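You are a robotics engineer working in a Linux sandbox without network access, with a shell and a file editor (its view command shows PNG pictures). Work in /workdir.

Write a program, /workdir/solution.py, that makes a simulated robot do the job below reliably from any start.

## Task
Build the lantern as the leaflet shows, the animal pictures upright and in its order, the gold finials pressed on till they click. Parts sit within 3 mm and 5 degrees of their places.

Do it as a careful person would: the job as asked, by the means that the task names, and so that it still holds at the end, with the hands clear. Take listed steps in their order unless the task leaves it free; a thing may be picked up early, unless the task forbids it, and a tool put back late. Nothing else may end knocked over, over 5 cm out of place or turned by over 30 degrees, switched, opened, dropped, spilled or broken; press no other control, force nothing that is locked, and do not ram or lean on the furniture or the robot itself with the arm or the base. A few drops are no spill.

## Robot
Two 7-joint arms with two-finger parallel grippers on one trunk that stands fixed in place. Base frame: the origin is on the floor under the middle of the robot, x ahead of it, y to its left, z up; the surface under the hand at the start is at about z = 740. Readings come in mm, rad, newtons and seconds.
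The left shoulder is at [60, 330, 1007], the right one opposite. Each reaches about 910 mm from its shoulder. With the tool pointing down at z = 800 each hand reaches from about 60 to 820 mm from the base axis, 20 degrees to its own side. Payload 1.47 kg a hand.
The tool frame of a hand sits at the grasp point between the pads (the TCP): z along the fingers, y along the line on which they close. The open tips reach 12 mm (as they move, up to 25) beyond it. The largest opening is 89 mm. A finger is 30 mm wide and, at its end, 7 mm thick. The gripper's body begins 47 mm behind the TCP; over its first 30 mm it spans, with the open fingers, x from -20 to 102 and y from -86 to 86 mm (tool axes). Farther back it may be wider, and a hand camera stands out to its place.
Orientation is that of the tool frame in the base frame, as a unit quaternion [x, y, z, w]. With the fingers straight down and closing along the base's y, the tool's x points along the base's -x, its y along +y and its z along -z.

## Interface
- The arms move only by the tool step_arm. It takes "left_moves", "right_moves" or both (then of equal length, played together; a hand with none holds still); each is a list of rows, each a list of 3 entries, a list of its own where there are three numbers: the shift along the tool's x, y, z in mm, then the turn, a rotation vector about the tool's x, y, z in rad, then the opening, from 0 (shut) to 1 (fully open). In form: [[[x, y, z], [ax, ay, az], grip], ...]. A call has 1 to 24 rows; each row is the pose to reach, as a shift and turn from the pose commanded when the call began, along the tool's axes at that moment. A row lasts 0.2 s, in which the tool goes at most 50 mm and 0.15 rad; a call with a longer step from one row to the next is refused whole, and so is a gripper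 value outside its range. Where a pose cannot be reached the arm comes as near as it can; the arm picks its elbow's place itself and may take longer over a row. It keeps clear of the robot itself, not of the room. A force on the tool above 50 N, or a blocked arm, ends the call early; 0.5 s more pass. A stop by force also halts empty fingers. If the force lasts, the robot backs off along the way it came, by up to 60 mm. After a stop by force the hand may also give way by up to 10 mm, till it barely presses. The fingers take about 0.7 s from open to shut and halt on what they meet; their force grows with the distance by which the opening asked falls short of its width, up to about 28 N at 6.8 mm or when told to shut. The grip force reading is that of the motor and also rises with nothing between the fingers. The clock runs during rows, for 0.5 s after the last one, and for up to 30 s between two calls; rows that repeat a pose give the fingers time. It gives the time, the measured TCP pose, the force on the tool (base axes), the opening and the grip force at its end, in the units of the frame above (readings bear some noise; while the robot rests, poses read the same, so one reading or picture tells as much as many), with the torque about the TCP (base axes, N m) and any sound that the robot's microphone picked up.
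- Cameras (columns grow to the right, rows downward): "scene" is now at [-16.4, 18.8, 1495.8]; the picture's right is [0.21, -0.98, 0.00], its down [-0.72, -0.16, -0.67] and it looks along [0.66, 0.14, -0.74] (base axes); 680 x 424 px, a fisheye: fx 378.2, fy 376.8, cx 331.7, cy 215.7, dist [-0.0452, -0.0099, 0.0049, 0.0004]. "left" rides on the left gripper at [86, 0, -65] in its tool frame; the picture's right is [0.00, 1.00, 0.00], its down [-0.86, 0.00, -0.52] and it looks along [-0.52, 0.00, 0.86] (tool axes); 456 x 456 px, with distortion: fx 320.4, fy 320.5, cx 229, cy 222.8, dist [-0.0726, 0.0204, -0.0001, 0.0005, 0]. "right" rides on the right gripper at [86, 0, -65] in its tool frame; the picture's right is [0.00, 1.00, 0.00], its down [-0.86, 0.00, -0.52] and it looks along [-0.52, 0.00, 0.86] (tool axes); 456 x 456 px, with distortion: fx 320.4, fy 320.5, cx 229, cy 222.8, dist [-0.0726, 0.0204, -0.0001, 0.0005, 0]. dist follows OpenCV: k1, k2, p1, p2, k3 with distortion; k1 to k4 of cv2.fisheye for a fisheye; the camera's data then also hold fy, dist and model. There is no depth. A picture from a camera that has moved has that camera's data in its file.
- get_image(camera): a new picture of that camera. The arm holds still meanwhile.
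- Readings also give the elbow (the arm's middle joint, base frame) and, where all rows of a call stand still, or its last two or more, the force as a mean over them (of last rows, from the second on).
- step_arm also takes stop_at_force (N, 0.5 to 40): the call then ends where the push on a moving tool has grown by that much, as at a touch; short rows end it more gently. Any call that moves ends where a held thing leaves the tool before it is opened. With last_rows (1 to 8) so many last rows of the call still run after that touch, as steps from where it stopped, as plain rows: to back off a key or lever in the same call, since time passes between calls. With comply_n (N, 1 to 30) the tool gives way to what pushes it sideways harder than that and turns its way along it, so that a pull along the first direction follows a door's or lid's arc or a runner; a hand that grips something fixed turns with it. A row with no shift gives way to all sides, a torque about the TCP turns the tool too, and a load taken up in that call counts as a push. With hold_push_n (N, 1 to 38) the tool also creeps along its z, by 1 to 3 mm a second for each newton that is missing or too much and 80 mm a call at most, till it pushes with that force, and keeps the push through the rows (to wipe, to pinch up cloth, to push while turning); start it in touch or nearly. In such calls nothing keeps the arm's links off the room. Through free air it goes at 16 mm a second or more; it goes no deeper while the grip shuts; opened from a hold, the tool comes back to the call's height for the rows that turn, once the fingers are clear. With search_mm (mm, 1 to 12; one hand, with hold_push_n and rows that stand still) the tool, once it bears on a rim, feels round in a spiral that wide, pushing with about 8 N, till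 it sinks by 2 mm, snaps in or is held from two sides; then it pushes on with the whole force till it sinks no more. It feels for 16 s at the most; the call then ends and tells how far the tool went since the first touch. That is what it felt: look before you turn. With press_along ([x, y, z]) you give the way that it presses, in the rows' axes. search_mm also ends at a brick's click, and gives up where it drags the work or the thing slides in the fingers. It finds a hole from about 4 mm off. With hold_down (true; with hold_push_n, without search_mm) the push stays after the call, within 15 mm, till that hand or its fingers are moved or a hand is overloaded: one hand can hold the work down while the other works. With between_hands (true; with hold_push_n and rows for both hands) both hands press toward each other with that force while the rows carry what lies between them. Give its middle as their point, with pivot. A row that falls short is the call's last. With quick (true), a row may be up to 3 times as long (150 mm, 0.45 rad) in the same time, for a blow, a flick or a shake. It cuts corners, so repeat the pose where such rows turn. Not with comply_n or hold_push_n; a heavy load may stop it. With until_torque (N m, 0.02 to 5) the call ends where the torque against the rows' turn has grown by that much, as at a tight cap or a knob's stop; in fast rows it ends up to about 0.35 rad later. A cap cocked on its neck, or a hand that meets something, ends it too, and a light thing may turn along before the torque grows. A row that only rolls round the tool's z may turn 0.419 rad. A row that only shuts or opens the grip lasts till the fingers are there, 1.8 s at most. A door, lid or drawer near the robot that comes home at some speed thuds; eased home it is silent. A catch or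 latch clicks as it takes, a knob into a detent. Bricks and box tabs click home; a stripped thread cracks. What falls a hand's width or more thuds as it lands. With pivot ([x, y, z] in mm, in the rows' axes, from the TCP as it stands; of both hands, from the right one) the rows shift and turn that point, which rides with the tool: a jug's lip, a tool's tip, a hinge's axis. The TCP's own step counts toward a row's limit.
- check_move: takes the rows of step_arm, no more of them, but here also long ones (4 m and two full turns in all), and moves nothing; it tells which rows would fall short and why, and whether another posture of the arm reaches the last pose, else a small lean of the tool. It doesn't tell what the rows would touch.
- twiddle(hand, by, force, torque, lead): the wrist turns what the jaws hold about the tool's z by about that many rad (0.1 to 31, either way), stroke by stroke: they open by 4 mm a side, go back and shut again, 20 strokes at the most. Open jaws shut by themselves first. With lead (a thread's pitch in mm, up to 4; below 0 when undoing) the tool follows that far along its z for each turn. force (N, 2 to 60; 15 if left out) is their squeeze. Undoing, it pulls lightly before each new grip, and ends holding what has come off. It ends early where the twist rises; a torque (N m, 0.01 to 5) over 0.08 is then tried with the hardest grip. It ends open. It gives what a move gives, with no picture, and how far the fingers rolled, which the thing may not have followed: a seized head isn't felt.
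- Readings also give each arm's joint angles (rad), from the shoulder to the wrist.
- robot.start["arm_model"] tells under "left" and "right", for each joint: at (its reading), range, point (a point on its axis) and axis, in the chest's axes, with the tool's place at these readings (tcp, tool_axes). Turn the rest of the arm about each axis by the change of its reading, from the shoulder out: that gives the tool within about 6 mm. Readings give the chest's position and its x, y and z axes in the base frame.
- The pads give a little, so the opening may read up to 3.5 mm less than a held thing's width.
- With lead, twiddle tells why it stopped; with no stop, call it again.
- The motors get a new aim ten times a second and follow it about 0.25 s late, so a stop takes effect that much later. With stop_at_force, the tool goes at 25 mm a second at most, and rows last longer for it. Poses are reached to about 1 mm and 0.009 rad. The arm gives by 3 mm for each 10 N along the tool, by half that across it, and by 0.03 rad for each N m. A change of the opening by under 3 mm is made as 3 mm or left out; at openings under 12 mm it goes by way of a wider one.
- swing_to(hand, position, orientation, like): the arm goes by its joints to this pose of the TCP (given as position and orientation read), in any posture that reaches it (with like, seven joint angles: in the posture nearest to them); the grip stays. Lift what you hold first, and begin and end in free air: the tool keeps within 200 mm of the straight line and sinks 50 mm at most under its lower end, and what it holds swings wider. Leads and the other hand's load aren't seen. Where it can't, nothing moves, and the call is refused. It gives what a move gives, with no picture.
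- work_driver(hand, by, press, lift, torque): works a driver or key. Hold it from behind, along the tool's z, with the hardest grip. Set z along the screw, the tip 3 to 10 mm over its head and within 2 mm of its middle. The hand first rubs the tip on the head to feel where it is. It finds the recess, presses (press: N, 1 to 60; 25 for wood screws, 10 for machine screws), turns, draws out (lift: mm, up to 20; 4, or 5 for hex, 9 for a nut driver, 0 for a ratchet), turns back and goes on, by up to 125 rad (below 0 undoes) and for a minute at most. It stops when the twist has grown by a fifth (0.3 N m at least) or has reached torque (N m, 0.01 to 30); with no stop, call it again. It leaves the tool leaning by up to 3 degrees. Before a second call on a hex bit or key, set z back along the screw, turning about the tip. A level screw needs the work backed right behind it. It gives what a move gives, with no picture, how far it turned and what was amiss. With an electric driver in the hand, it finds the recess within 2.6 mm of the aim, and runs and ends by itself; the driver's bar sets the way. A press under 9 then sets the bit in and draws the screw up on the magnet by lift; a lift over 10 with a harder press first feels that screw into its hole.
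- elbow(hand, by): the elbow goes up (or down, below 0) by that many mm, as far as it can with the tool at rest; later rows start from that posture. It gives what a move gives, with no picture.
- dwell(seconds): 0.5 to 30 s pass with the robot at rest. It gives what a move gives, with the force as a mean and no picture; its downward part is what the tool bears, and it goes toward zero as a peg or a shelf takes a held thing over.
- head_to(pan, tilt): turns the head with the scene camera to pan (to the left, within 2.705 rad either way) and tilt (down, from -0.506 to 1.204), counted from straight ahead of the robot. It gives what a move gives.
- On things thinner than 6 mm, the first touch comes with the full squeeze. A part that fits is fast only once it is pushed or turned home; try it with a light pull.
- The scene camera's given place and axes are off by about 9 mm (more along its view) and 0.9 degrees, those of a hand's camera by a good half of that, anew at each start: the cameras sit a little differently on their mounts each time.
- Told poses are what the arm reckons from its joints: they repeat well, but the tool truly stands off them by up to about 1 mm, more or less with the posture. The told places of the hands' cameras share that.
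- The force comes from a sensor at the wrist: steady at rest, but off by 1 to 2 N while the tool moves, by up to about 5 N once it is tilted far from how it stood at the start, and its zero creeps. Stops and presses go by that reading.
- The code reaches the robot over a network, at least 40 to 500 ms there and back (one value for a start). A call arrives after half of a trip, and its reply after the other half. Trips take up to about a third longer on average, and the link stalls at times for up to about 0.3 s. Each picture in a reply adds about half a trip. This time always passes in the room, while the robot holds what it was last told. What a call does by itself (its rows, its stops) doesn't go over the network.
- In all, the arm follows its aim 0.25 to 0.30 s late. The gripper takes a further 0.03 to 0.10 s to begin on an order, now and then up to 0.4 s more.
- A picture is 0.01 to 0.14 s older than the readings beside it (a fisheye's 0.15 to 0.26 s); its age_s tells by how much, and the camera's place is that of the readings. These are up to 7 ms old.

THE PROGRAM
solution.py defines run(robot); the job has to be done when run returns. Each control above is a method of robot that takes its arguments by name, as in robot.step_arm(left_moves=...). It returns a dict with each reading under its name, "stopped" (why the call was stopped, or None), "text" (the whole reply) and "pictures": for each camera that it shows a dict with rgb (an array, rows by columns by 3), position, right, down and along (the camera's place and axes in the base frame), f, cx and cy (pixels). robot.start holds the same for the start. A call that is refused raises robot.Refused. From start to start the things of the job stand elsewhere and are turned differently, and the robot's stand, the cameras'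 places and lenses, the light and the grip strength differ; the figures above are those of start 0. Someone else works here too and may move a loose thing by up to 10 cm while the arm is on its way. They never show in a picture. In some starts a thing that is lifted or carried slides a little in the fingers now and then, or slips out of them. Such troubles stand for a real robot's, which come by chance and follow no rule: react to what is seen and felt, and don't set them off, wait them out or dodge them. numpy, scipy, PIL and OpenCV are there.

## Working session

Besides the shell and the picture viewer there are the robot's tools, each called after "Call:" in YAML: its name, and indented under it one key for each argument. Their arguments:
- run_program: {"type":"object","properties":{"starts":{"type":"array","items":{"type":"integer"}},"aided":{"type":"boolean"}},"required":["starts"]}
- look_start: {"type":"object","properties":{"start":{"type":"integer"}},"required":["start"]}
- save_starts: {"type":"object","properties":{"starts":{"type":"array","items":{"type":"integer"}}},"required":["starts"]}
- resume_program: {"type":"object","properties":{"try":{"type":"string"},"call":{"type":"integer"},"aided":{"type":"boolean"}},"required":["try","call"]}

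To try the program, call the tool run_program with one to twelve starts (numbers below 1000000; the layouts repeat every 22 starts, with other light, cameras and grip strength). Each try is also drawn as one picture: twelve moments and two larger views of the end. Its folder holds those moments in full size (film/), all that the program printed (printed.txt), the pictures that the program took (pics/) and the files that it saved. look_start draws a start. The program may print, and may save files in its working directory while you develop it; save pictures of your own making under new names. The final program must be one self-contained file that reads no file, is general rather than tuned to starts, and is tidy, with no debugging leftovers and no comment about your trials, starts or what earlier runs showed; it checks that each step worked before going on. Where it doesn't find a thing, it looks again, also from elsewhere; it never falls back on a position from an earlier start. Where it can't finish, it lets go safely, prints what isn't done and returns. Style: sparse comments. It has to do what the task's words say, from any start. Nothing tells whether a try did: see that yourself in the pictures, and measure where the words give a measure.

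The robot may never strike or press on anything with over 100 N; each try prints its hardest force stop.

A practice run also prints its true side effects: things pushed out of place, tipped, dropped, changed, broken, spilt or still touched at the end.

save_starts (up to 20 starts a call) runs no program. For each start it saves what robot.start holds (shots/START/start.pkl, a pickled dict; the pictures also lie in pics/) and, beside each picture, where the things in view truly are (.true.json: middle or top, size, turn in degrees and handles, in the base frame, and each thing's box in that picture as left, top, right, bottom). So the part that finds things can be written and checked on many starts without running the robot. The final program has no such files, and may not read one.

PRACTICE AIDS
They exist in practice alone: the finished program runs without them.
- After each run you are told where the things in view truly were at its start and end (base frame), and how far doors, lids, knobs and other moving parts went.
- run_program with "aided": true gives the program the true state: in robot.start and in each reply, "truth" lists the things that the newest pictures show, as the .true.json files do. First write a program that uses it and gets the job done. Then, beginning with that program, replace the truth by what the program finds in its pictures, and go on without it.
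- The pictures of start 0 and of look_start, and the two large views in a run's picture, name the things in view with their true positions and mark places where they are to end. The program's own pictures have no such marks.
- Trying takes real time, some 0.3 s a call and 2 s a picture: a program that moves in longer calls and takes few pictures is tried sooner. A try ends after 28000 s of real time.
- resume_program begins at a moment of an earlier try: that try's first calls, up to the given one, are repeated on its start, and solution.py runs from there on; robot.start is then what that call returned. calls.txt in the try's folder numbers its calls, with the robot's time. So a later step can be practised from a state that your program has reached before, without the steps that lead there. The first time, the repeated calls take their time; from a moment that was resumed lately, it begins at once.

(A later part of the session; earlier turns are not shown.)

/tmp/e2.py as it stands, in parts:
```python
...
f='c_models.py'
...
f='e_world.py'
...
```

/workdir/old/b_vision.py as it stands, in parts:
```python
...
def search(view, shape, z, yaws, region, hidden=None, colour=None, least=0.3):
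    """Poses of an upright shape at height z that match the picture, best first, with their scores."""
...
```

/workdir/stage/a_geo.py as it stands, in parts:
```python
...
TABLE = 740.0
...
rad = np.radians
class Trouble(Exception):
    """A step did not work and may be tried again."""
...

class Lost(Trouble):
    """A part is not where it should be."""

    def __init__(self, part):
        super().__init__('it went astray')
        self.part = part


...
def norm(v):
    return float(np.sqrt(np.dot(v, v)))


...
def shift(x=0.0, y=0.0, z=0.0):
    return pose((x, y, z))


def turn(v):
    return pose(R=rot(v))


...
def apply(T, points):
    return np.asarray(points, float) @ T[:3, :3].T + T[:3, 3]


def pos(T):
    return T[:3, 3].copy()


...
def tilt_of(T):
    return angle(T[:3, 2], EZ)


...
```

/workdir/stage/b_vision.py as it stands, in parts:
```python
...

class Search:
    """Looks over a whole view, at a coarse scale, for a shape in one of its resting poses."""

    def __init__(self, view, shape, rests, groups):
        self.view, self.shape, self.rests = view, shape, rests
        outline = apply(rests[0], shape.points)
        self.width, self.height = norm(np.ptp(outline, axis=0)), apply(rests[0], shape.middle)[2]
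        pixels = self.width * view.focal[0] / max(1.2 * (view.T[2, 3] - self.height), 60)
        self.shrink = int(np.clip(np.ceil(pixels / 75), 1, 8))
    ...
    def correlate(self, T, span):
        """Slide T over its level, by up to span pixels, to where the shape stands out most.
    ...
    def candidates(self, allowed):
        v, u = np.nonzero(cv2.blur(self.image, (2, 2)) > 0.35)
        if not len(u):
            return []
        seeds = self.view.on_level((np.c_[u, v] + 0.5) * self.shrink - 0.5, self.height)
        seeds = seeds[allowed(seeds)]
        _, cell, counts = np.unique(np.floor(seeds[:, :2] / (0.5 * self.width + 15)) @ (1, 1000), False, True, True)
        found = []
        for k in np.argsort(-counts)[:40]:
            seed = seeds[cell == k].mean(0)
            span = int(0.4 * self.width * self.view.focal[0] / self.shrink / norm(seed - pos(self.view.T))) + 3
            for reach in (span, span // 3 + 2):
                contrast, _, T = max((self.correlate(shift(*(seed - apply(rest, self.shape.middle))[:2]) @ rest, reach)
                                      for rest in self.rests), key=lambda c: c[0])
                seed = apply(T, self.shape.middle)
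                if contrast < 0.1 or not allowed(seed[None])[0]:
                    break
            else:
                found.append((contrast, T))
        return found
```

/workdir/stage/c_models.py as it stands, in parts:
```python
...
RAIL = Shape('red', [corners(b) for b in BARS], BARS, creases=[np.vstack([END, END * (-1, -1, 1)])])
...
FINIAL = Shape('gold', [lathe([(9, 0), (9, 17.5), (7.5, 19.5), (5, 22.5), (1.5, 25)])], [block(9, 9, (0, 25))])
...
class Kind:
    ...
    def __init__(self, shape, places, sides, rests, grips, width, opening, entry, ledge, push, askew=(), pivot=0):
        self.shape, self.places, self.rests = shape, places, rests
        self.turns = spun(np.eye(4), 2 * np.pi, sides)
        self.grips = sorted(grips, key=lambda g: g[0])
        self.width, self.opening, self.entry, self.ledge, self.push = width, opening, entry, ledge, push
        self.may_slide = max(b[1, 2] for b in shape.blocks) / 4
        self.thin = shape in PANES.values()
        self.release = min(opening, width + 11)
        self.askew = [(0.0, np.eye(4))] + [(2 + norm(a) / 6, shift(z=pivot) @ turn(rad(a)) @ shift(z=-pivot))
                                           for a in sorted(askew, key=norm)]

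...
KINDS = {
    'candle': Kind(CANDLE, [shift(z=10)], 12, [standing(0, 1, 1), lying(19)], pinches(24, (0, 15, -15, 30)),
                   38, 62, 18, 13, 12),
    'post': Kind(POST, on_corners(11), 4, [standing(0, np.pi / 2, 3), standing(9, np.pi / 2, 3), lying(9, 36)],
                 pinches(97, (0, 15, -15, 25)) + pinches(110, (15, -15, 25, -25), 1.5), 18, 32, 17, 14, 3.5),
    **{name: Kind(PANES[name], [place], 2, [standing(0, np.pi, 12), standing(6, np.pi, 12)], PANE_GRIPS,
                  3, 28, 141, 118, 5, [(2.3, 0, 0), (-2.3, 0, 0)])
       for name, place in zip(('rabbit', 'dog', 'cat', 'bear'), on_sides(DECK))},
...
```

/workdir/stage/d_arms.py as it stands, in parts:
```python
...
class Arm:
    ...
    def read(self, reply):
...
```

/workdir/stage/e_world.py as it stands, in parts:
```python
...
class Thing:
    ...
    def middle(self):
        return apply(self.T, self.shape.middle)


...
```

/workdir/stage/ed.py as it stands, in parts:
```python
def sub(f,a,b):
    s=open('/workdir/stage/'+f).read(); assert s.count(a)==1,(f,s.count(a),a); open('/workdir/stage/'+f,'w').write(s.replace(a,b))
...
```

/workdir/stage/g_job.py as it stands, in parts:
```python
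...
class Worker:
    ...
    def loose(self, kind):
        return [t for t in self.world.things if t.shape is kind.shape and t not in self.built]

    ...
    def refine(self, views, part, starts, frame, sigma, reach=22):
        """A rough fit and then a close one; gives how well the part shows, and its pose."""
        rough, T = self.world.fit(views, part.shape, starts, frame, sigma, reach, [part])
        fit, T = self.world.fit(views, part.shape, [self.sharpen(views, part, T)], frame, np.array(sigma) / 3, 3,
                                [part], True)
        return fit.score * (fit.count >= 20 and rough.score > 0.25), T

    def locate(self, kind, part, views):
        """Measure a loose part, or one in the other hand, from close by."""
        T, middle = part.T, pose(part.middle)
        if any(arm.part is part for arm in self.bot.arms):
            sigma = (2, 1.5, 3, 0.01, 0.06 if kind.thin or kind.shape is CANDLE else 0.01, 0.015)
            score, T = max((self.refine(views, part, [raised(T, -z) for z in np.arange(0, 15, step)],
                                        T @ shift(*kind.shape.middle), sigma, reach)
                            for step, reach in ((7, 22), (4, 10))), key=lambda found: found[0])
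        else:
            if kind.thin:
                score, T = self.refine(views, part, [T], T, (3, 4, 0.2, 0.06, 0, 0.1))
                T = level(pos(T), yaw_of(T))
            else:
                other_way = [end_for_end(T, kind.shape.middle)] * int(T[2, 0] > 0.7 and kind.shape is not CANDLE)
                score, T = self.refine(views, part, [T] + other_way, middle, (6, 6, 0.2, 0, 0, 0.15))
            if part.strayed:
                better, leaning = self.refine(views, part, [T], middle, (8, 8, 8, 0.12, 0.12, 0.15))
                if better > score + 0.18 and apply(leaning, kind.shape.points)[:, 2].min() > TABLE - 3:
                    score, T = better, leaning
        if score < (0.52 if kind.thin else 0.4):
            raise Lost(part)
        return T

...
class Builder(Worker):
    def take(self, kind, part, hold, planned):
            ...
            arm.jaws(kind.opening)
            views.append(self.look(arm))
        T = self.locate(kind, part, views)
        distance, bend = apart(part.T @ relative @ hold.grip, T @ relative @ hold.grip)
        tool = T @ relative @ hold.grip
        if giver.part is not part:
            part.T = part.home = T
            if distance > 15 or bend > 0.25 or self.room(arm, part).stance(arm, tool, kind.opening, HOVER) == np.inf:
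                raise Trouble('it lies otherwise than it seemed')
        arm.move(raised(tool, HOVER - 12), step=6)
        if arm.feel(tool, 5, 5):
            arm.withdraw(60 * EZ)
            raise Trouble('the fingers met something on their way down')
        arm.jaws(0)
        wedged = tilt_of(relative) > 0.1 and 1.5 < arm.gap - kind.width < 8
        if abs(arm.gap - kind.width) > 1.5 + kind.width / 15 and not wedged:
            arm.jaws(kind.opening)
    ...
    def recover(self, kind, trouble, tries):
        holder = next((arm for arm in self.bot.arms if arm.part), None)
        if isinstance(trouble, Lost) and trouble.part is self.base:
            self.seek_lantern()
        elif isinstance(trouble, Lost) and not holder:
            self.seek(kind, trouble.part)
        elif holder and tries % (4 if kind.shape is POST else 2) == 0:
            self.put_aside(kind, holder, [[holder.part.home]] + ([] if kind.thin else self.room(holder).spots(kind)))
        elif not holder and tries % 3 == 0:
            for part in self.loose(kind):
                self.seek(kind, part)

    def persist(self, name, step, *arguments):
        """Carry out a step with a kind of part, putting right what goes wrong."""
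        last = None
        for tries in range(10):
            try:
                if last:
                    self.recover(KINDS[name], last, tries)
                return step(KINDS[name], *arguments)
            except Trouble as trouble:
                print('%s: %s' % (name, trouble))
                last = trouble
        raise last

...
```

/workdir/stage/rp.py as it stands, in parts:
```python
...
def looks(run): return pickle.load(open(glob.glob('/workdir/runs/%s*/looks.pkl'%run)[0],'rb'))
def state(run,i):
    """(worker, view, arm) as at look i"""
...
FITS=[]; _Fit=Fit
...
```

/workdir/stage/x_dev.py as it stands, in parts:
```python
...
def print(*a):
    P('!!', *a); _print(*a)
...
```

```bash
cd /workdir && cat stage/t26.py stage/t8.py stage/rp.py; cat mk.sh mkx.sh sm.py; grep -n '!!\|PLAN' runs/039_start6609/log.txt | head -70
```

```text
from rp import *
w,v,a=state('039_start6609',53); kind=KINDS['bear']; p=[t for t in w.world.things if t.shape is kind.shape]
w,v,a=state('039_start6609',52); p=[t for t in w.world.things if t.shape is kind.shape][0]
views=[state('039_start6609',i)[1] for i in (51,52)]
T=w.locate(kind,p,views); print(pos(p.T),np.degrees(yaw_of(p.T)),pos(T),np.degrees(yaw_of(T)))
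room=Room(w.world,w.bot.arms,w.world.groups(p)); arm=w.bot.arms[1]
for k,(cost,grip) in enumerate(kind.grips):
    o=[]
    for S in kind.turns:
        tool=T@S@grip; q=arm.chain.posture(raised(tool,HOVER)); q0=arm.chain.posture(tool)
        o.append('%s/%s c%.1f'%(None if q is None else q[[3,6]].round(2).tolist(),None if q0 is None else q0[[3,6]].round(2).tolist(),room.stance(arm,tool,kind.opening,HOVER)))
        if q0 is not None: o.append('gap%.1f'%room.gaps(arm,q0,*hand_points(28,6),12)[0].min())
    print(k,'%.1f'%cost,pos(grip),'pitch %.0f'%np.degrees(np.arctan2(grip[0,2],-grip[2,2])),*o)
print([(NAMES[id(t.shape)],pos(t.T)[:2].round().tolist()) for t in w.world.things if norm(t.middle-p.middle)<260])
exec(open('/workdir/stage/rp.py').read())
import time,builtins
WORLDS=pickle.load(open(glob.glob('/workdir/**/worlds.pkl',recursive=True)[0],'rb'))
OUT=[]
def print(*a): OUT.append('!!'+' '.join(map(str,a)))
def setq(a,q):
    a.q=q; 
    if a.part: a.part.T=a.at@inv(a.grip)
def send(a,poses,**o):
    q=a.q
    for T in poses:
        q=a.chain.solve(T,q)
        if q is None or abs(q[6])>3.12: raise Trouble('FAKE unreachable %s'%pos(T))
    a.at=a.aim=poses[-1]; setq(a,q); a.gap=a.opening or a.bot.w
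def swing(a,T,q): a.at=a.aim=T; setq(a,q)
Arm.send=send; Arm.swing=swing
Worker.look=lambda s,arm=None:None
Worker.locate=lambda s,k,p,v:p.T
Worker.measure_lantern=lambda s,v:s.base.T
Worker.shows=lambda s,p,v:True
Worker.seek=lambda s,k,p:None
def lower(s,arm,goal,h,f): arm.move(goal@arm.grip); return 0
Builder.lower=lower
_feel=Arm.feel
def feel(a,goal,force,step):
    if force==3: a.move(raised(goal,9)); a.bot.clicks+=1; return True
    return _feel(a,goal,force,step)
Arm.feel=feel
_plan=plan
def plan(world,arms,kind,parts,places):
    arms[0].bot.w=kind.width
    part,h=_plan(world,arms,kind,parts,places)
    d=['%s%d:%.0f'%(x.arm.name[0],([g[1] is x.grip for g in kind.grips]+[True]).index(True),x.cost+y.cost) for x,y in zip(h[::2],h[1::2])]
    if len(d)>1 or h[0].cost+h[1].cost>4.5: OUT.append(NAMES[id(kind.shape)][:3]+' '+'>'.join(d))
    return part,h
def one(i):
    t0=time.time(); OUT.clear(); s=Builder(FakeRobot()); lo,hi,th=WORLDS[i]; s.world.low,s.world.high=lo,hi
    for n,T in th: s.world.add(SHAPES[n],T)
    s.base=s.world.things[0]; s.built={s.base:np.eye(4)}; s.unexplored=[]; s.survey=lambda:None
    try: s.build()
    except Trouble as t: print('FAIL',t)
    s.leave()
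    o=[x for k,x in enumerate(OUT) if (k==0 or x!=OUT[k-1]) and 'is built' not in x]
    return '%d (%d,%d) %.0fs '%(i,*pos(s.base.T)[:2],time.time()-t0)+'|'.join(o)[:420]
if __name__=='__main__':
    from multiprocessing import Pool
    cv2.setNumThreads(1)
    for o in Pool(2).imap(one,[int(a) for a in sys.argv[1:]] or range(22)): builtins.print(o,flush=True)
import pickle,glob,sys,os,json
import numpy as np
sys.path.insert(0,'/workdir')
from montage import mont
D=os.path.dirname(os.path.abspath(__file__))
for f in ('a_geo.py','b_vision.py','c_models.py','d_arms.py','e_world.py','f_plan.py','g_job.py'):
    exec(compile(open(D+'/'+f).read(),f,'exec'))
np.set_printoptions(precision=1,suppress=True,linewidth=170)
NAMES={id(k.shape):n for n,k in KINDS.items()}; NAMES.update({id(globals()[n]):n for n in('BASE','LEAFLET','CARTON','PAD','RACK','STAND','REST')})
SHAPES={n:(KINDS[n].shape if n in KINDS else globals()[n]) for n in NAMES.values()}
_st=pickle.load(open('/workdir/shots/0/start.pkl','rb'))
class FakeRobot: start=_st
@lru_cache(8)
def looks(run): return pickle.load(open(glob.glob('/workdir/runs/%s*/looks.pkl'%run)[0],'rb'))
def state(run,i):
    """(worker, view, arm) as at look i"""
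    e=looks(run)[i]; w=Builder(FakeRobot()); cam=Camera(); cam.__dict__.update(e['camera'])
    pic=dict(e['pic']); pic['rgb']=cv2.imdecode(pic['rgb'],1)
    w.world.low,w.world.high=e['table']; w.unexplored=[]
    for n,T,place in e['things']:
        t=w.world.add(SHAPES[n],T.copy())
        if n=='BASE': w.base=t
        if place is not None: w.built[t]=place
    for a,h,(blocks,at),q in zip(w.bot.arms,e['held'],e['hands'],e['q']):
        a.at=a.aim=at; a.q=q; a.gap=a.opening=2*blocks[0][0][1]-2.8*(h is not None and int(run[:3])>22)
        if h is not None: a.part=w.world.things[h]; a.grip=inv(a.part.T)@at
    hands=[(finger_blocks(a.gap+2.8*bool(a.part))+BODY*(a.name!=e['cam']),a.at) for a in w.bot.arms]
    v=View(pic,e['told'],cam,hands); v.truth=e['truth']
    return w,v,{a.name:a for a in w.bot.arms}.get(e['cam'])
def truth(v,shape,T):
    key=NAMES[id(shape)]; m=apply(T,shape.middle)
    c=[t for t in v.truth if key in t['name']]
    return min(c,key=lambda t:norm(np.array(t['centre'])-m)) if c else None
def bgr(view,gamma=0.7): return (255*(np.clip(view.rgb[...,::-1],0,255)/255)**gamma).astype(np.uint8).copy()
def upright(view,im): return im if view.fisheye else im[::-1,::-1].copy()
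def draw(sights,Ts,zoom=3,pad=20,crop=True,reach=3,chan=False):
    view=sights[0].view; im=bgr(view)
    if chan: im=cv2.cvtColor(np.uint8(np.clip(view.channel(sights[0].shape.colour)*170,0,255)),cv2.COLOR_GRAY2BGR)
    im=cv2.resize(im,None,fx=zoom,fy=zoom,interpolation=cv2.INTER_CUBIC); alluv=[np.zeros((0,2))]
    for s,T in zip(sights,Ts):
        M=inv(view.T)@T; s.measure(M,reach)
        if not len(s.points): continue
        uv=view.pixels(apply(M,s.points)); r=s.errors(M); alluv.append(uv)
        for p,d,w in zip(uv,r,s.weight):
            c=(0,255,0) if abs(d)<0.6 and w>0.1 else (0,255,255) if abs(d)<1.2 and w>0.1 else (255,0,255) if w>0.1 else (255,128,0)
            cv2.circle(im,tuple(np.rint((p+0.5)*zoom-0.5).astype(int)),0 if zoom<2 else 1,c,-1)
    uv=np.vstack(alluv)
    if crop and len(uv):
        a=np.maximum((uv.min(0)-pad)*zoom,0).astype(int); b=((uv.max(0)+pad)*zoom).astype(int)
        im=im[a[1]:b[1],a[0]:b[0]]
    return upright(view,im)
def wire(v,groups,im=None,zoom=1,col=(0,255,0)):
    im=cv2.resize(bgr(v),None,fx=zoom,fy=zoom,interpolation=cv2.INTER_CUBIC) if im is None else im
    for blocks,T in groups:
        for b in blocks:
            C=apply(inv(v.T)@T,corners(b))
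            for i in range(8):
                for k in (1,2,4):
                    if not i&k:
                        P=C[i]+(C[i|k]-C[i])*np.linspace(0,1,12)[:,None]; P=P[(P[:,2]>5)&(np.hypot(P[:,0],P[:,1])<(1.2 if not v.fisheye else 3)*P[:,2])]
                        if len(P)>1: cv2.polylines(im,[np.rint((v.pixels(P)+0.5)*zoom-0.5).astype(np.int32)],False,col,1)
    return im
def row(ims,out='/workdir/pics/t.png'):
    h=max(i.shape[0] for i in ims); cv2.imwrite(out,np.hstack([cv2.copyMakeBorder(i,0,h-i.shape[0],0,4,0) for i in ims]))
def grid(run,idx,cols=6,size=300,out='/workdir/pics/t.png'):
    ims=[]
    for i in idx:
        w,v,a=state(run,i); im=upright(v,bgr(v)); ims.append(cv2.resize(im,(size,size*im.shape[0]//im.shape[1]),interpolation=cv2.INTER_AREA))
    mont(ims,out,cols,labels=list(idx))
FITS=[]; _Fit=Fit
class Fit(_Fit):
    def __init__(s,*a,**k): _Fit.__init__(s,*a,**k); FITS.append(s)
#!/bin/bash
# ./mk.sh [dev]
cd /workdir/stage
cat a_geo.py b_vision.py c_models.py d_arms.py e_world.py f_plan.py g_job.py ${1:+x_dev.py} > /workdir/solution.py
python3 -m py_compile /workdir/solution.py && wc -l /workdir/solution.py
#!/bin/bash
cd /workdir/stage
cat a_geo.py b_vision.py c_models.py d_arms.py e_world.py f_plan.py g_job.py x_dev.py $1 > /workdir/solution.py
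python3 -m py_compile /workdir/solution.py && wc -l /workdir/solution.py
import sys,re,glob
for d in sorted(sum([glob.glob('/workdir/runs/%s*'%a) for a in sys.argv[1:]],[])):
    out=[];cur=None
    for l in open(d+'/log.txt'):
        w=l.split()
        if not w: continue
        if w[0]=='PLAN': out.append(' '+w[1][:3]+('*' if l.count("'")>4 else ''))
        elif w[0]=='LOWER': out.append(':%.0f'%float(w[5]))
        elif w[0]=='PRESS': out.append('P%.0f%s'%(float(w[4]),'c'*int(w[6])))
        elif w[0]=='SLID': out.append('S'+w[1][0]+re.search(r'\[.*?\]',l).group(0).replace(' ',','))
        elif w[0]=='NOT': out.append('?')
        elif w[0]=='REFUSED': out.append('R')
        elif w[0]=='!!': out.append('<'+' '.join(w[1:])[:44].split(': ')[-1][:22]+'>')
        elif w[0]=='END' and w[1]=='real': out.append(' '+w[2]+'s')
        elif w[0]=='Traceback': out.append(' EXC')
    print(d.split('/')[-1],''.join(out).replace(':-0',':0'))
67:PLAN candle [ 429. -212.] -> [589. 150.] ['l0:0.0', 'l0:0.2'] 3s call 64 real 500
92:PLAN post [740. 264.] -> [642. 203.] ['l0:0.2', 'l0:0.0'] 8s call 85 real 573
118:PLAN post [734. 214.] -> [642.  98.] ['l0:0.2', 'l0:0.0'] 1s call 107 real 629
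153:PLAN post [746. 314.] -> [538. 202.] ['l0:0.4', 'l0:0.0'] 0s call 134 real 698
180:PLAN post [751. 363.] -> [538.  98.] ['l1:0.6', 'l1:0.0'] 0s call 157 real 751
206:PLAN rabbit [656. 641.] -> [538. 151.] ['l0:0.0', 'l0:0.0'] 0s call 179 real 804
247:PLAN dog [652. 522.] -> [591.  98.] ['l0:0.0', 'l0:0.0'] 0s call 216 real 902
275:PLAN cat [731. -90.] -> [642. 150.] ['l9:2.4', 'l9:0.0', 'r9:0.0', 'r9:0.0', 'l2:0.5', 'l2:0.8'] 4s call 241 real 981
341:PLAN bear [ 761. -206.] -> [591. 202.] ['r9:6.5', 'r9:0.0', 'l2:0.5', 'l2:0.8'] 3s call 300 real 1148
352:!! bear: it lies otherwise than it seemed
353:!! bear: no grip reaches it
354:!! bear: no grip reaches it
363:PLAN bear [ 760. -206.] -> [591. 202.] ['r12:8.4', 'r12:0.0', 'l11:0.0', 'l11:7.4'] 7s call 318 real 1186
373:!! bear: it lies otherwise than it seemed
374:!! bear: no grip reaches it
375:!! bear: no grip reaches it
384:PLAN bear [ 760. -206.] -> [591. 202.] ['r9:9.9', 'r9:0.0', 'l2:0.5', 'l2:0.8'] 4s call 333 real 1219
433:PLAN rail [ 524. -183.] -> [538. 150.] ['l0:0.0', 'l0:0.0'] 2s call 375 real 1342
458:PLAN rail [ 571. -122.] -> [590.  98.] ['l0:0.0', 'l0:0.0'] 1s call 396 real 1392
484:PLAN rail [739. 107.] -> [642. 150.] ['l1:0.7', 'l1:0.0'] 1s call 418 real 1442
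511:PLAN rail [ 641. -155.] -> [590. 203.] ['l2:1.0', 'l2:0.0'] 1s call 441 real 1497
537:PLAN frame [502. 366.] -> [590. 150.] ['l1:1.8', 'l1:0.0'] 0s call 463 real 1545
561:PLAN finial [491. -29.] -> [539.  97.] ['r2:0.0', 'r2:3.6'] 33s call 483 real 1630
600:PLAN finial [680.  22.] -> [641. 203.] ['r9:1.9', 'r9:0.0', 'l2:0.0', 'l2:3.6'] 26s call 518 real 1760
609:!! finial: it lies otherwise than it seemed
610:PLAN finial [698.  29.] -> [537. 202.] ['l5:1.3', 'l5:1.2'] 6s call 525 real 1780
651:PLAN finial [ 629. -304.] -> [641. 203.] ['r8:3.5', 'r8:0.0', 'l2:0.0', 'l2:3.6'] 8s call 562 real 1889
659:!! finial: it lies otherwise than it seemed
660:PLAN finial [ 621. -343.] -> [641. 203.] ['r9:4.0', 'r9:0.0', 'l2:0.0', 'l2:3.6'] 7s call 568 real 1909
695:!! finial: it went astray
704:PLAN finial [467.  43.] -> [641. 203.] ['l4:0.6', 'l4:0.0', 'l2:0.0', 'l2:3.6'] 16s call 607 real 2002
715:!! finial: it lies otherwise than it seemed
736:PLAN finial [469.  55.] -> [641.  99.] ['r2:3.7', 'r2:3.6'] 5s call 635 real 2052
749:!! finial: it went astray
761:PLAN finial [468.  53.] -> [641. 203.] ['l2:4.4', 'l2:3.6'] 4s call 656 real 2089
773:!! finial: it went astray
782:PLAN finial [468.  56.] -> [641.  99.] ['r5:5.1', 'r5:2.8'] 3s call 673 real 2116
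794:!! finial: it went astray
806:PLAN finial [ 628. -304.] -> [641. 203.] ['r0:0.7', 'r0:0.0', 'l2:0.0', 'l2:3.6'] 5s call 693 real 2152
868:PLAN finial [468.  54.] -> [642.  99.] ['r2:7.1', 'r2:3.6'] 3s call 748 real 2303
881:!! finial: it went astray
894:PLAN finial [471.  64.] -> [642.  99.] ['r5:4.8', 'r5:2.8'] 4s call 770 real 2338
940:PLAN roof [408. 531.] -> [590. 150.] ['l0:0.0', 'l0:0.0'] 0s call 811 real 2436
967:!! the lantern is built
```

```bash
cd /workdir/stage && python3 t26.py; sed -n 341,432p ../runs/039_start6609/log.txt | cut -c1-200
```

```text
[ 760.9 -205.8  746. ] 105.19935742745584 [ 764.5 -204.7  746. ] 104.48785330031595
0 0.0 [ 0.  0. 85.] pitch 0 None/[0.66, -1.65] cinf gap12.0 None/[0.66, 1.49] cinf gap12.0
1 1.2 [-3.9  0.  87.5] pitch 15 None/None cinf None/[0.71, 1.64] cinf gap12.0
2 1.5 [10.  0. 87.] pitch 0 None/[0.67, -1.63] cinf gap12.0 None/[0.63, 1.48] cinf gap12.0
3 2.2 [ 3.9 -0.  87.5] pitch -15 None/[0.71, -1.5] cinf gap12.0 None/None cinf
4 2.2 [ 8.1  0.  93.5] pitch 15 None/None cinf None/[0.7, 1.62] cinf gap12.0
5 3.1 [ 5.7  0.  94.2] pitch 25 None/None cinf None/[0.69, 1.72] cinf gap12.0
6 3.3 [12.6 -0.  88.9] pitch -10 None/[0.7, -1.54] cinf gap12.0 None/None cinf
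7 3.8 [-11.1  -0.   95.5] pitch -15 None/[0.69, -1.52] cinf gap12.0 None/None cinf
8 4.2 [23.9 -0.  99.5] pitch -15 None/[0.67, -1.48] cinf gap12.0 None/None cinf
9 4.8 [43.6 -0.  88.9] pitch -45 None/None cinf None/None cinf
10 6.0 [39.5 -0.  98.2] pitch -30 None/None cinf None/None cinf
11 6.8 [ 16.6  -0.  102.9] pitch -10 None/[0.66, -1.54] cinf gap12.0 None/None cinf
12 8.5 [ 49.5  -0.  102.2] pitch -30 None/None cinf None/None cinf
[('LEAFLET', [843.0, -72.0]), ('CARTON', [920.0, -406.0]), ('bear', [761.0, -206.0]), ('STAND', [746.0, -148.0]), ('rail', [641.0, -155.0]), ('rail', [524.0, -183.0]), ('rail', [571.0, -122.0]), ('finial', [629.0, -304.0]), ('finial', [621.0, -343.0]), ('finial', [680.0, 22.0])]
PLAN bear [ 761. -206.] -> [591. 202.] ['r9:6.5', 'r9:0.0', 'l2:0.5', 'l2:0.8'] 3s call 300 real 1148
   301 step_ l 2  t565 [641.8 140.3 989.3] F [-0.7 -0.2 -0.6] g 13.9  
   302 swing l 0  t567 [ 503.7  442.8 1091.3] F [-0.4 -0.1  0.3] g 13.9  
   303 swing l 0  t568 [ 259.8  539.9 1100. ] F [-0.1  0.2  0. ] g 13.9  
   304 swing r 0  t570 [ 575.4 -296.5 1043.5] F [-0.3  0.4  0.5] g 28.1  
   305 swing r 0  t572 [ 702.4 -176.3  908.1] F [0.1 1.  0. ] g 28.1  
 look 51 right call 307
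   308 swing r 0  t575 [ 746.  -164.7  909.5] F [-0.6  0.9  0.6] g 28.1  
 look 52 right call 310
 FIT refine bear 0.96 309 moved [ 1.4  0.4 -0.1] deg [-3.   0.  -0.7] swell -0.22 
 FIT refine bear 0.97 362 moved [-0.1  0.1 -0. ] deg [ 0.1  0.  -0. ] swell -0.16 
!! bear: it lies otherwise than it seemed
!! bear: no grip reaches it
!! bear: no grip reaches it
   311 step_ r 1  t581 [ 746.  -164.7  909.5] F [-0.5  0.9  0.5] g 88.4  
   312 swing r 0  t583 [ 756.6 -177.2  965.9] F [-0.7  0.3  0.5] g 88.4  
   313 swing r 0  t585 [ 725.2 -212.2 1059.6] F [-0.3  0.4  0.2] g 88.4  
 look 53 right call 315
   316 swing r 0  t588 [ 706.6 -104.1 1041.1] F [-0.4  1.2  0.3] g 88.4  
 look 54 right call 318
 find bear [('0.34', 760, -206)]
 find bear [('0.34', 760, -205)]
PLAN bear [ 760. -206.] -> [591. 202.] ['r12:8.4', 'r12:0.0', 'l11:0.0', 'l11:7.4'] 7s call 318 real 1186
   319 swing r 0  t597 [ 700.5 -169.6  915.4] F [-0.3  0.7  0.5] g 88.4  
   320 step_ r 1  t598 [ 700.7 -170.6  915.2] F [-0.6  0.7  0.5] g 27.7  
 look 55 right call 322
   323 swing r 0  t601 [ 743.2 -159.4  916.9] F [-0.4  0.8  0.2] g 27.7  
 look 56 right call 325
 FIT refine bear 0.79 213 moved [ 2.4  1.4 -0.1] deg [-3.2 -0.  -0. ] swell -0.15 
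 FIT refine bear 0.86 274 moved [ 0.2 -0.2 -0. ] deg [ 0.1 -0.   0.2] swell -0.13 
 FIT refine bear 0.99 284 moved [-3.  -0.7  6.8] deg [-3.  -0.3 -0.1] swell -0.26 
 FIT refine bear 0.90 318 moved [ 0.3 -0.6 -0.9] deg [0.1 0.  0.1] swell -0.12 
!! bear: it lies otherwise than it seemed
!! bear: no grip reaches it
!! bear: no grip reaches it
   326 step_ r 1  t608 [ 743.6 -159.1  917.2] F [-0.5  0.7  0.4] g 88.8  
   327 swing r 0  t610 [ 752.3 -172.8  982.8] F [-0.3  0.6  0.1] g 88.8  
   328 swing r 0  t612 [ 725.  -210.4 1059.8] F [-0.7  0.4  0.4] g 88.8  
 look 57 right call 330
   331 swing r 0  t614 [ 706.4 -102.9 1040.3] F [-0.1  1.4  0.3] g 88.8  
 look 58 right call 333
 find bear [('0.35', 760, -206)]
 find bear [('0.34', 760, -207)]
PLAN bear [ 760. -206.] -> [591. 202.] ['r9:9.9', 'r9:0.0', 'l2:0.5', 'l2:0.8'] 4s call 333 real 1219
   334 swing r 0  t623 [ 702.1 -175.6  902.4] F [-0.4  0.7  0.6] g 88.8  
   335 step_ r 1  t624 [ 702.  -175.7  902.3] F [-0.5  0.8  0.6] g 28.1  
 look 59 right call 337
   338 swing r 0  t627 [ 745.2 -164.8  903.8] F [-0.6  0.8  0.6] g 28.1  
 look 60 right call 340
 FIT refine bear 0.82 258 moved [ 2.7  0.7 -0.1] deg [-3.  -0.  -0.1] swell -0.10 
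 FIT refine bear 0.75 294 moved [ 0.  -0.4 -0. ] deg [ 0.1 -0.   0. ] swell -0.13 
 FIT refine bear 0.94 313 moved [-2.4 -1.   6.2] deg [-3.   0.5 -0. ] swell -0.13 
 FIT refine bear 0.98 369 moved [-0.1  0.3 -0.4] deg [ 0.2 -0.6 -0. ] swell -0.08 
   341 step_ r 2  t631 [ 746.  -164.5  897.6] F [-0.5  0.7  0.6] g 28.1  
   342 step_ r 13 5 t634 [ 745.6 -164.1  834.8] F [-0.4  0.8  0.8] g 28.1  
   343 step_ r 1  t635 [ 745.7 -164.1  834.4] F [-0.2  0.8  0.7] g 2.6  
   344 step_ r 8  t637 [ 744.9 -163.8  909.8] F [-0.4  0.8  0. ] g 3.3  
 REFUSED swing_to it found no way there; nothing moved
   346 step_ r 16  t642 [603.8 -90.6 970. ] F [-0.6  0.2  0.1] g 3.3  
   347 swing r 0  t644 [ 459.8  -43.4 1069.1] F [-0.9 -0.1  0.3] g 3.3  
   348 step_ r 2  t645 [ 460.   -43.8 1008.5] F [-0.7 -0.3  0.5] g 3.3  
   349 swing l 0  t648 [ 442.3  343.9 1105. ] F [-0.5  0.   0.1] g 13.9  
   350 swing l 0  t651 [ 414.6   10.9 1082. ] F [-0.4 -0.1  0.1] g 13.9  
   351 step_ l 1  t652 [ 414.7   10.9 1082.1] F [-0.4 -0.2  0. ] g 28.1  
 look 61 left call 353
   354 swing l 0  t654 [ 460.1   10.6 1081.8] F [-0.3 -0.4  0.1] g 28.1  
 look 62 left call 356
 FIT refine bear 0.87 304 moved [ 0.7 -0.9 -1. ] deg [-0.  -1.4 -0. ] swell -0.39 
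 FIT refine bear 0.98 407 moved [ 0.1 -0.1  0. ] deg [ 0.  -0.3  0.1] swell -0.24 
 FIT refine bear 0.86 301 moved [ 0.7 -0.9 -0.9] deg [-0.  -1.4 -0. ] swell -0.39 
 FIT refine bear 0.97 406 moved [ 0.1 -0.1  0. ] deg [ 0.  -0.3  0.1] swell -0.24 
   357 step_ l 3  t658 [ 460.9   10.9 1068.1] F [-0.6 -0.1 -0.4] g 28.1  
   358 step_ l 13 5 t662 [ 460.4    9.  1005.3] F [-0.6  0.   0.1] g 28.1  
   359 step_ l 1  t664 [ 460.3    8.9 1005.3] F [-0.5  0.1  0.2] g 3.3  
   360 step_ r 1  t665 [ 460.   -43.9 1008.5] F [-1.  -0.3  0.7] g 28.1  
   361 step_ r 8  t667 [ 459.8  -97.2 1062. ] F [-1.  -0.1  0.4] g 28.1  
   362 step_ l 8  t669 [ 459.7    9.  1080.4] F [-0.4  0.  -0.3] g 2.6  
   363 swing r 0  t672 [ 400.  -330.1 1100.6] F [-0.9  0.3  0.6] g 28.1  
   364 swing l 0  t676 [ 599.3  201.9 1080.5] F [-0.6 -0.1 -0.3] g 2.6  
   365 step_ l 2  t677 [ 599.6  202.6 1021.3] F [-0.4  0.1  0.2] g 2.6  
 look 63 left call 367
 LANTERN 0.91 373 [-0.1 -0.1  0.1] 0.04 deg swell 0.20 -> [590.5 150.3] 0.04
   368 step_ l 4  t680 [ 599.5  202.3 1016.2] F [-0.6 -0.2 -0.2] g 2.6  
   369 step_ l 24 5 t686 [598.8 201.8 956.9] F [-0.4  0.1 -0.1] g 2.6  
   370 step_ l 24 5 t691 [599.3 201.9 896.5] F [-0.4  0.  -0.2] g 2.6  
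   371 step_ l 21 5 t696 [599.3 201.7 855.6] F [-0.6  0.   0.3] g 2.6 STOP 
 LOWER bear from 157 short 0.7 off [ 0.1 -0.4]
   372 step_ l 1  t697 [599.3 201.7 855.5] F [-0.4 -0.1 -0.1] g 13.9  
   373 step_ l 8  t699 [598.6 201.8 930.3] F [-0.4  0.  -0.2] g 13.9  
 look 64 left call 375
 LANTERN 0.93 581 [-0.3  0.1  0.4] -0.05 deg swell 0.14 -> [590.2 150.4] -0.01
 FIT shows bear 0.87 80 moved [ 0.  -0.3  0. ] deg [0.2 0.  0. ] swell 0.00 
```

```bash
cd /workdir && for d in runs/03[2-9]*; do [ -f $d/log.txt ] && python3 - $d <<'E'
import sys,re
d=sys.argv[1]; L=open(d+'/log.txt').read().split('\n'); o=[];plan='';k=0
for i,l in enumerate(L):
    if l.startswith('PLAN'): plan=l.split()[1]; k+=1
    if re.search('left the|no longer|slipp|out of the f',l) and not l.startswith('!!'): o.append('%s#%d: %s'%(plan,k,l.strip()[:150]))
print(d.split('/')[-1],*o,sep='\n    ') if o else None
E
done; ls runs | tail -45 | tr '\n' ' '
```

```text
032_start1036
    dog#7: 252 step_ l 8  t501 [650.3 598.5 906.8] F [-0.4  0.3  0.1] g 0.0 stopped in row 8 (left hand): the held thing left the tool; the commanded pose is now
033_start2204
    rail#12: 364 swing l 0  t667 [669.4 183.7 928.8] F [-0.1  0.8 -0.6] g 0.0 stopped (left hand): the held thing left the tool; the commanded pose is now the meas
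033_start2205
    frame#14: 419 step_ l 4  t806 [586.1 231.7 987.9] F [ 0.8 -0.3 -0.1] g 0.0 stopped in row 4 (left hand): the held thing left the tool; the commanded pose is now
035_start103
    rabbit#9: 247 step_ l 8  t507 [679.6 559.4 907.6] F [-0.2 -0.2  0.1] g 0.0 stopped in row 8 (left hand): the held thing left the tool; the commanded pose is now
    dog#16: 420 swing l 0  t872 [ 649.6  310.8 1059.3] F [ 0.2 -1.3  1. ] g 0.0 stopped (left hand): the held thing left the tool; the commanded pose is now the m
035_start1036
    post#11: 297 step_ l 8  t639 [687.  392.1 945.7] F [-0.1 -0.5  0.3] g 0.0 stopped in row 8 (left hand): the held thing left the tool; the commanded pose is now
035_start2204
    post#2: 103 swing l 0  t198 [ 623.4  313.9 1074.3] F [-0.6  1.6  0.5] g 0.0 stopped (left hand): the held thing left the tool; the commanded pose is now the m
036_start17
    post#5: 202 swing l 0  t406 [329.3  29.7 926.6] F [ 0.5 -0.1 -0.9] g 0.0 stopped (left hand): the held thing left the tool; the commanded pose is now the meas
037_start4414
    bear#10: 369 swing r 0  t741 [ 459.5  -96.8 1061.5] F [0.7 0.  0.7] g 28.0 stopped (left hand): the held thing left the tool; the commanded pose is now the mea
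037_start4419
    rail#11: 338 swing l 0  t660 [ 503.4 -133.   944.5] F [0.6 0.9 0.7] g 0.0 stopped (left hand): the held thing left the tool; the commanded pose is now the meas
038_start4400
    finial#19: 517 step_ l 8  t1117 [397.6  22.8 824.7] F [-0.2  0.2  0.2] g 0.0 stopped in row 8 (left hand): the held thing left the tool; the commanded pose is no
038_start4420
    rail#12: 376 swing l 0  t717 [598.7 -34.  948.7] F [0.8 1.  1.2] g 0.0 stopped (left hand): the held thing left the tool; the commanded pose is now the measure
039_start6604
    rabbit#6: 205 swing l 0  t399 [ 635.7  394.9 1051. ] F [-0.2 -0.3  0. ] g 0.0 stopped (left hand): the held thing left the tool; the commanded pose is now the m
039_start6607
    finial#23: 603 swing l 0  t1313 [439.2 -12.3 884. ] F [ 0.  -0.7  1.2] g 0.0 stopped (left hand): the held thing left the tool; the commanded pose is now the mea
039_start6608
    rabbit#6: 217 step_ l 8  t433 [637.8 629.4 906.5] F [-0.2  0.  -0.2] g 0.0 stopped in row 8 (left hand): the held thing left the tool; the commanded pose is now
039_start6609
    finial#21: 599 step_ l 4  t1162 [384.6   5.7 970.9] F [ 2.4 -2.  -0.6] g 0.0 stopped in row 4 (left hand): the held thing left the tool; the commanded pose is no
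039_start6620
    bear#10: 289 step_ r 8  t541 [ 661.9 -263.5  914.8] F [-0.9  0.9  0.7] g 0.0 stopped in row 8 (right hand): the held thing left the tool; the commanded pose is
031_start11 031_start9 032_start1013 032_start1036 032_start1059 032_start1082 033_start2204 033_start2205 033_start2206 033_start2207 033_start2208 033_start2210 034_start0 035_start103 035_start1036 035_start2204 035_start2205 036_start0 036_start17 037_start4409 037_start4411 037_start4414 037_start4415 037_start4416 037_start4419 038_start4400 038_start4412 038_start4413 038_start4417 038_start4418 038_start4420 038_start4421 038_start6611 039_start6601 039_start6602 039_start6603 039_start6604 039_start6605 039_start6606 039_start6607 039_start6608 039_start6609 039_start6617 039_start6620 039_start6621 
```

```bash
cd /workdir/stage && cat ed.py && cat > /tmp/e1.py <<'E'
from ed import *
sub('a_geo.py','''class Lost(Trouble):''','''class Remeasured(Trouble):
    """A part lies otherwise than the plan took it to."""


class Lost(Trouble):''')
sub('c_models.py','''        self.askew = [(0.0, np.eye(4))] + [(2 + norm(a) / 6, shift(z=pivot) @ turn(rad(a)) @ shift(z=-pivot))
                                           for a in sorted(askew, key=norm)]''','''        self.askew = [(0.0, np.eye(4))] + [(2 + norm(a) / 6 + 3 * (self.thin and norm(a) > 3),
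                                            shift(z=pivot) @ turn(rad(a)) @ shift(z=-pivot))
                                           for a in sorted(askew, key=norm)]''')
sub('c_models.py','[(2.3, 0, 0), (-2.3, 0, 0)])','[(a, 0, 0) for a in (2.3, -2.3, 4.5, -4.5)])')
sub('g_job.py','''                better, leaning = self.refine(views, part, [T], middle, (8, 8, 8, 0.12, 0.12, 0.15))
                if better > score + 0.18 and apply(leaning, kind.shape.points)[:, 2].min() > TABLE - 3:
                    score, T = better, leaning
''','''                others = [self.refine(views, part, [T], middle, (8, 8, 8, 0.12, 0.12, 0.15))]
                for rests in kind.rests if kind.shape in (FINIAL, RAIL) else ():
                    starts = [centred(rest, kind.shape, part.middle) for rest in rests]
                    others.append(self.refine(views, part, starts, middle, (6, 6, 0.2, 0, 0, 0.15)))
                others = [o for o in others if apply(o[1], kind.shape.points)[:, 2].min() > TABLE - 3]
                score, T = max([(score, T)] + others, key=lambda o: o[0] + 0.18 * (o[1] is T))
''')
sub('g_job.py',"raise Trouble('it lies otherwise than it seemed')","raise Remeasured('it lies otherwise than it seemed')")
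sub('g_job.py',"elif not holder and tries % 3 == 0:","elif not holder and tries % 3 == 0 and not isinstance(trouble, Remeasured):")
sub('g_job.py',"for tries in range(10):","for tries in range(14):")
sub('b_vision.py','''class Search:''','''def centred(T, shape, point):
    """The pose T, shifted over its level till the shape's middle is over or under the point."""
    return shift(*(point - apply(T, shape.middle))[:2]) @ T


class Search:''')
sub('b_vision.py','''                contrast, _, T = max((self.correlate(shift(*(seed - apply(rest, self.shape.middle))[:2]) @ rest, reach)
                                      for rest in self.rests), key=lambda c: c[0])''','''                contrast, _, T = max((self.correlate(centred(rest, self.shape, seed), reach) for rest in self.rests),
                                     key=lambda c: c[0])''')
E
PYTHONPATH=. python3 /tmp/e1.py; sed -n 695,900p ../runs/039_start6609/log.txt | grep -v '^   ' | cut -c1-170
```

```text
def sub(f,a,b):
    s=open('/workdir/stage/'+f).read(); assert s.count(a)==1,(f,s.count(a),a); open('/workdir/stage/'+f,'w').write(s.replace(a,b))
def cut(f,a,b,new):
    """replace from start of a up to (not including) b"""
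    s=open('/workdir/stage/'+f).read(); i=s.index(a); j=s.index(b,i) if b else len(s); open('/workdir/stage/'+f,'w').write(s[:i]+new+s[j:])
!! finial: it went astray
 look 90 left call 604
 look 91 left call 607
 find finial [('0.45', 467, 43)]
 find finial [('0.32', 468, 56)]
PLAN finial [467.  43.] -> [641. 203.] ['l4:0.6', 'l4:0.0', 'l2:0.0', 'l2:3.6'] 16s call 607 real 2002
 look 92 left call 612
 look 93 left call 615
 FIT refine finial 0.93 117 moved [-1.8 -3.  -0. ] deg [164.9  -0.    0. ] swell -0.76 
 FIT refine finial 0.90 115 moved [-0.  0. -0.] deg [-0.5  0.   0. ] swell -0.70 
 FIT refine finial 0.89 111 moved [ 0.1 -0.5 -1.2] deg [ 0.2 -0.3 -0.4] swell -0.62 
 FIT refine finial 0.82 102 moved [ 0.1 -0.3 -0.9] deg [-0.   0.3  0. ] swell -0.45 
!! finial: it lies otherwise than it seemed
 look 94 right call 623
 look 95 right call 626
 find finial [('0.62', 628, -304)]
 find finial [('0.23', 637, -300)]
 look 96 left call 632
 look 97 left call 635
 find finial [('0.40', 468, 45)]
 find finial [('0.41', 469, 55)]
PLAN finial [469.  55.] -> [641.  99.] ['r2:3.7', 'r2:3.6'] 5s call 635 real 2052
 look 98 right call 642
 look 99 right call 645
 FIT refine finial 0.28 39 moved [ 4.4 -2.   0. ] deg [ 0.   0.  -0.5] swell -0.02 
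 FIT refine finial 0.29 42 moved [ 0.1 -0.1 -0. ] deg [0.  0.  0.1] swell 0.02 
 FIT refine finial 0.26 32 moved [-6.8  3.5  0.4] deg [-15.2 -29.8  -0.2] swell -0.08 
 FIT refine finial 0.30 38 moved [-0.1  0.2 -0.5] deg [-0.  -0.6  0. ] swell -0.03 
!! finial: it went astray
 look 100 left call 652
 look 101 left call 656
 find finial [('0.39', 469, 42)]
 find finial [('0.40', 468, 53)]
PLAN finial [468.  53.] -> [641. 203.] ['l2:4.4', 'l2:3.6'] 4s call 656 real 2089
 look 102 left call 662
 look 103 left call 665
 FIT refine finial 0.25 35 moved [ 5.9 -1.1  0. ] deg [0.  0.  0.1] swell 0.00 
 FIT refine finial 0.31 40 moved [ 0.3 -0.1  0. ] deg [ 0.  0. -0.] swell 0.02 
 FIT refine finial 0.43 58 moved [-5.5  6.1 -1.1] deg [-24.3 -28.6   1.9] swell 0.03 
 FIT refine finial 0.46 62 moved [ 0.3  0.2 -0.2] deg [-1.1 -1.8 -0.1] swell -0.05 
!! finial: it went astray
 look 104 left call 670
 look 105 left call 673
 find finial [('0.35', 467, 43)]
 find finial [('0.40', 468, 56)]
PLAN finial [468.  56.] -> [641.  99.] ['r5:5.1', 'r5:2.8'] 3s call 673 real 2116
 look 106 right call 679
 look 107 right call 682
 FIT refine finial 0.29 40 moved [ 4.7 -2.5  0. ] deg [ 0.   0.  -0.7] swell -0.02 
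 FIT refine finial 0.31 42 moved [ 0.2 -0.5 -0. ] deg [ 0.   0.  -0.1] swell 0.01 
 FIT refine finial 0.28 35 moved [-8.1  4.2  1.5] deg [-12.6 -26.9   1.3] swell -0.18 
 FIT refine finial 0.35 46 moved [ 0.   0.2 -0.5] deg [-0.   0.1 -0.1] swell 0.01 
!! finial: it went astray
 look 108 left call 689
 look 109 left call 693
 find finial [('0.41', 468, 42)]
 find finial [('0.42', 468, 54)]
PLAN finial [ 628. -304.] -> [641. 203.] ['r0:0.7', 'r0:0.0', 'l2:0.0', 'l2:3.6'] 5s call 693 real 2152
 look 110 right call 699
 look 111 right call 702
 FIT refine finial 0.95 121 moved [ 0.5 -0.3 -0.1] deg [-7.  0. -0.] swell -0.91 
 FIT refine finial 0.90 115 moved [ 0.  -0.1 -0. ] deg [-0.4 -0.  -0. ] swell -0.82 
 FIT refine finial 0.82 103 moved [ 1.5  0.4 -2.6] deg [ 0.6 -3.8  0.1] swell -0.53 
 FIT refine finial 0.77 93 moved [ 0.5  0.1 -0.8] deg [ 0.1 -0.3 -0. ] swell -0.32 
 LOWER finial from 36 short -0.1 off [0.1 0.7]
 look 112 left call 720
 FIT refine finial 0.86 56 moved [ 2.7  0.  -0. ] deg [-1.2  0.  -0. ] swell -0.61 
 FIT refine finial 0.66 41 moved [ 0.5 -0.  -0. ] deg [0.5 0.  0. ] swell -0.18 
 look 113 left call 730
 LANTERN 0.64 319 [ 1.3 -1.3 -0.1] 0.13 deg swell -0.02 -> [590.4 151.1] 0.06
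 LOWER finial from 28 short 2.5 off [ 0.8 -0.1]
 PRESS finial left height 0.1 clicks 1
 look 114 left call 748
 LANTERN 0.64 356 [-0.2 -0.1  0.1] 0.15 deg swell 0.00 -> [590.2 151. ] 0.21
PLAN finial [468.  54.] -> [642.  99.] ['r2:7.1', 'r2:3.6'] 3s call 748 real 2303
 look 115 right call 755
 look 116 right call 758
 FIT refine finial 0.30 41 moved [ 5.7 -0.6  0. ] deg [0.  0.  0.5] swell 0.03 
 FIT refine finial 0.29 41 moved [ 1.1 -0.3  0. ] deg [0.  0.  0.1] swell 0.02 
 FIT refine finial 0.28 34 moved [-6.7  3.7 -0.8] deg [-12.2 -22.7  -1.1] swell -0.23 
 FIT refine finial 0.36 46 moved [ 0.7 -0.2 -1. ] deg [-0.4 -0.  -0.2] swell -0.05 
!! finial: it went astray
 look 117 left call 766
 look 118 left call 770
 find finial [('0.56', 471, 64)]
 find finial [('0.40', 468, 56)]
PLAN finial [471.  64.] -> [642.  99.] ['r5:4.8', 'r5:2.8'] 4s call 770 real 2338
 look 119 right call 777
```

```bash
cd /workdir/stage && cat > t27.py <<'E'
from rp import *
import time
for a,b in ((92,93),(98,99),(102,103),(106,107),(110,111),(115,116)):
    w,v,arm=state('039_start6609',b); kind=KINDS['finial']
    p=min(w.loose(kind),key=lambda t:norm(t.middle[:2]-pos(arm.at)[:2])); p.strayed=True
    t=time.time()
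    try: T=w.locate(kind,p,[state('039_start6609',a)[1],v]); print(a,pos(p.T),'%.0f'%np.degrees(tilt_of(p.T)),'->',pos(T),T[:3,2],'%.1fs'%(time.time()-t),['%.2f'%f.score for f in FITS[-1:]])
    except Lost: print(a,'lost')
E
python3 t27.py; cp /workdir/runs/039_start6604/film.png /tmp/f.png; ls /workdir/runs/039_start6604 /workdir/runs/039_start6604/film; python3 - <<'E'
exec(open('/workdir/stage/rp.py').read().replace('__file__','"/workdir/stage/rp.py"'))
print(len(looks('039_start6604')),len(looks('037_start4414')))
E
grep -n 'look\|!!\|find' /workdir/runs/039_start6604/log.txt | sed -n '50,80p' | cut -c1-100; grep -n 'look\|!!\|find' /workdir/runs/037_start4414/log.txt | sed -n '78,100p' | cut -c1-100
```

```text
92 [467.1  43.1 749. ] 90 -> [472.   63.9 749. ] [-0.4 -0.9 -0. ] 1.3s ['0.33']
98 [468.6  55.2 740. ] 0 -> [470.4  64.3 748.9] [-0.4 -0.9  0. ] 1.1s ['0.28']
102 [468.   53.1 740. ] 0 -> [471.8  64.3 748.9] [-0.4 -0.9  0. ] 1.7s ['0.29']
106 [468.1  55.6 740. ] 0 -> [471.8  63.9 748.9] [-0.4 -0.9  0. ] 1.1s ['0.29']
110 [ 628.4 -304.   749. ] 90 -> [ 628.4 -302.8  748.9] [1.  0.3 0. ] 1.1s ['0.52']
115 [467.6  53.6 740. ] 0 -> [470.8  64.3 748.9] [-0.4 -0.9  0. ] 1.1s ['0.29']
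/workdir/runs/039_start6604:
calls.txt
film
film.png
log.txt
looks.pkl
pics
printed.txt
solution.py

/workdir/runs/039_start6604/film:
00_0s.png
01_15s.png
02_50s.png
03_82s.png
04_155s.png
05_193s.png
06_275s.png
07_344s.png
08_461s.png
09_572s.png
10_709s.png
11_777s.png
95 127
215: look 35 left call 190
223: look 36 left call 196
225: look 37 left call 199
234:!! rabbit: it went astray
237: look 38 left call 209
239: look 39 left call 212
240: find rabbit [('0.16', 575, 413)]
241: find rabbit [('0.13', 576, 414)]
245: look 40 left call 216
247: look 41 left call 219
252:!! rabbit: it went astray
255: look 42 left call 223
257: look 43 left call 226
258: find rabbit [('0.14', 567, 420)]
259: find rabbit [('0.14', 567, 421)]
263: look 44 left call 230
265: look 45 left call 233
270:!! rabbit: it went astray
273: look 46 left call 237
275: look 47 left call 240
276: find rabbit [('0.08', 570, 419)]
277: find rabbit [('0.07', 570, 420)]
279: look 48 scene call 243
281: look 49 left call 246
283: look 50 left call 249
285: look 51 left call 252
288: look 52 left call 256
292: look 53 right call 261
296: look 54 right call 266
297: find rabbit [('0.08', 607, 370)]
298: find rabbit [('0.09', 608, 368)]
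420: look 61 right call 379
421: find bear [('0.09', 466, -10)]
422: find bear [('0.08', 464, -12)]
425: look 62 scene call 383
428: look 63 left call 387
430: look 64 left call 390
432: look 65 left call 393
435: look 66 left call 397
439: look 67 right call 402
442: look 68 right call 406
443: find bear [('0.14', 467, -6)]
444: find bear [('0.13', 466, -6)]
450: look 69 left call 412
452: look 70 left call 415
457:!! bear: it lies otherwise than it seemed
460: look 71 left call 418
462: look 72 left call 421
472:!! bear: the fingers missed it
475: look 73 left call 430
477: look 74 left call 433
478: find bear [('0.12', 515, 44)]
479: find bear [('0.13', 514, 35)]
483: look 75 left call 437
```

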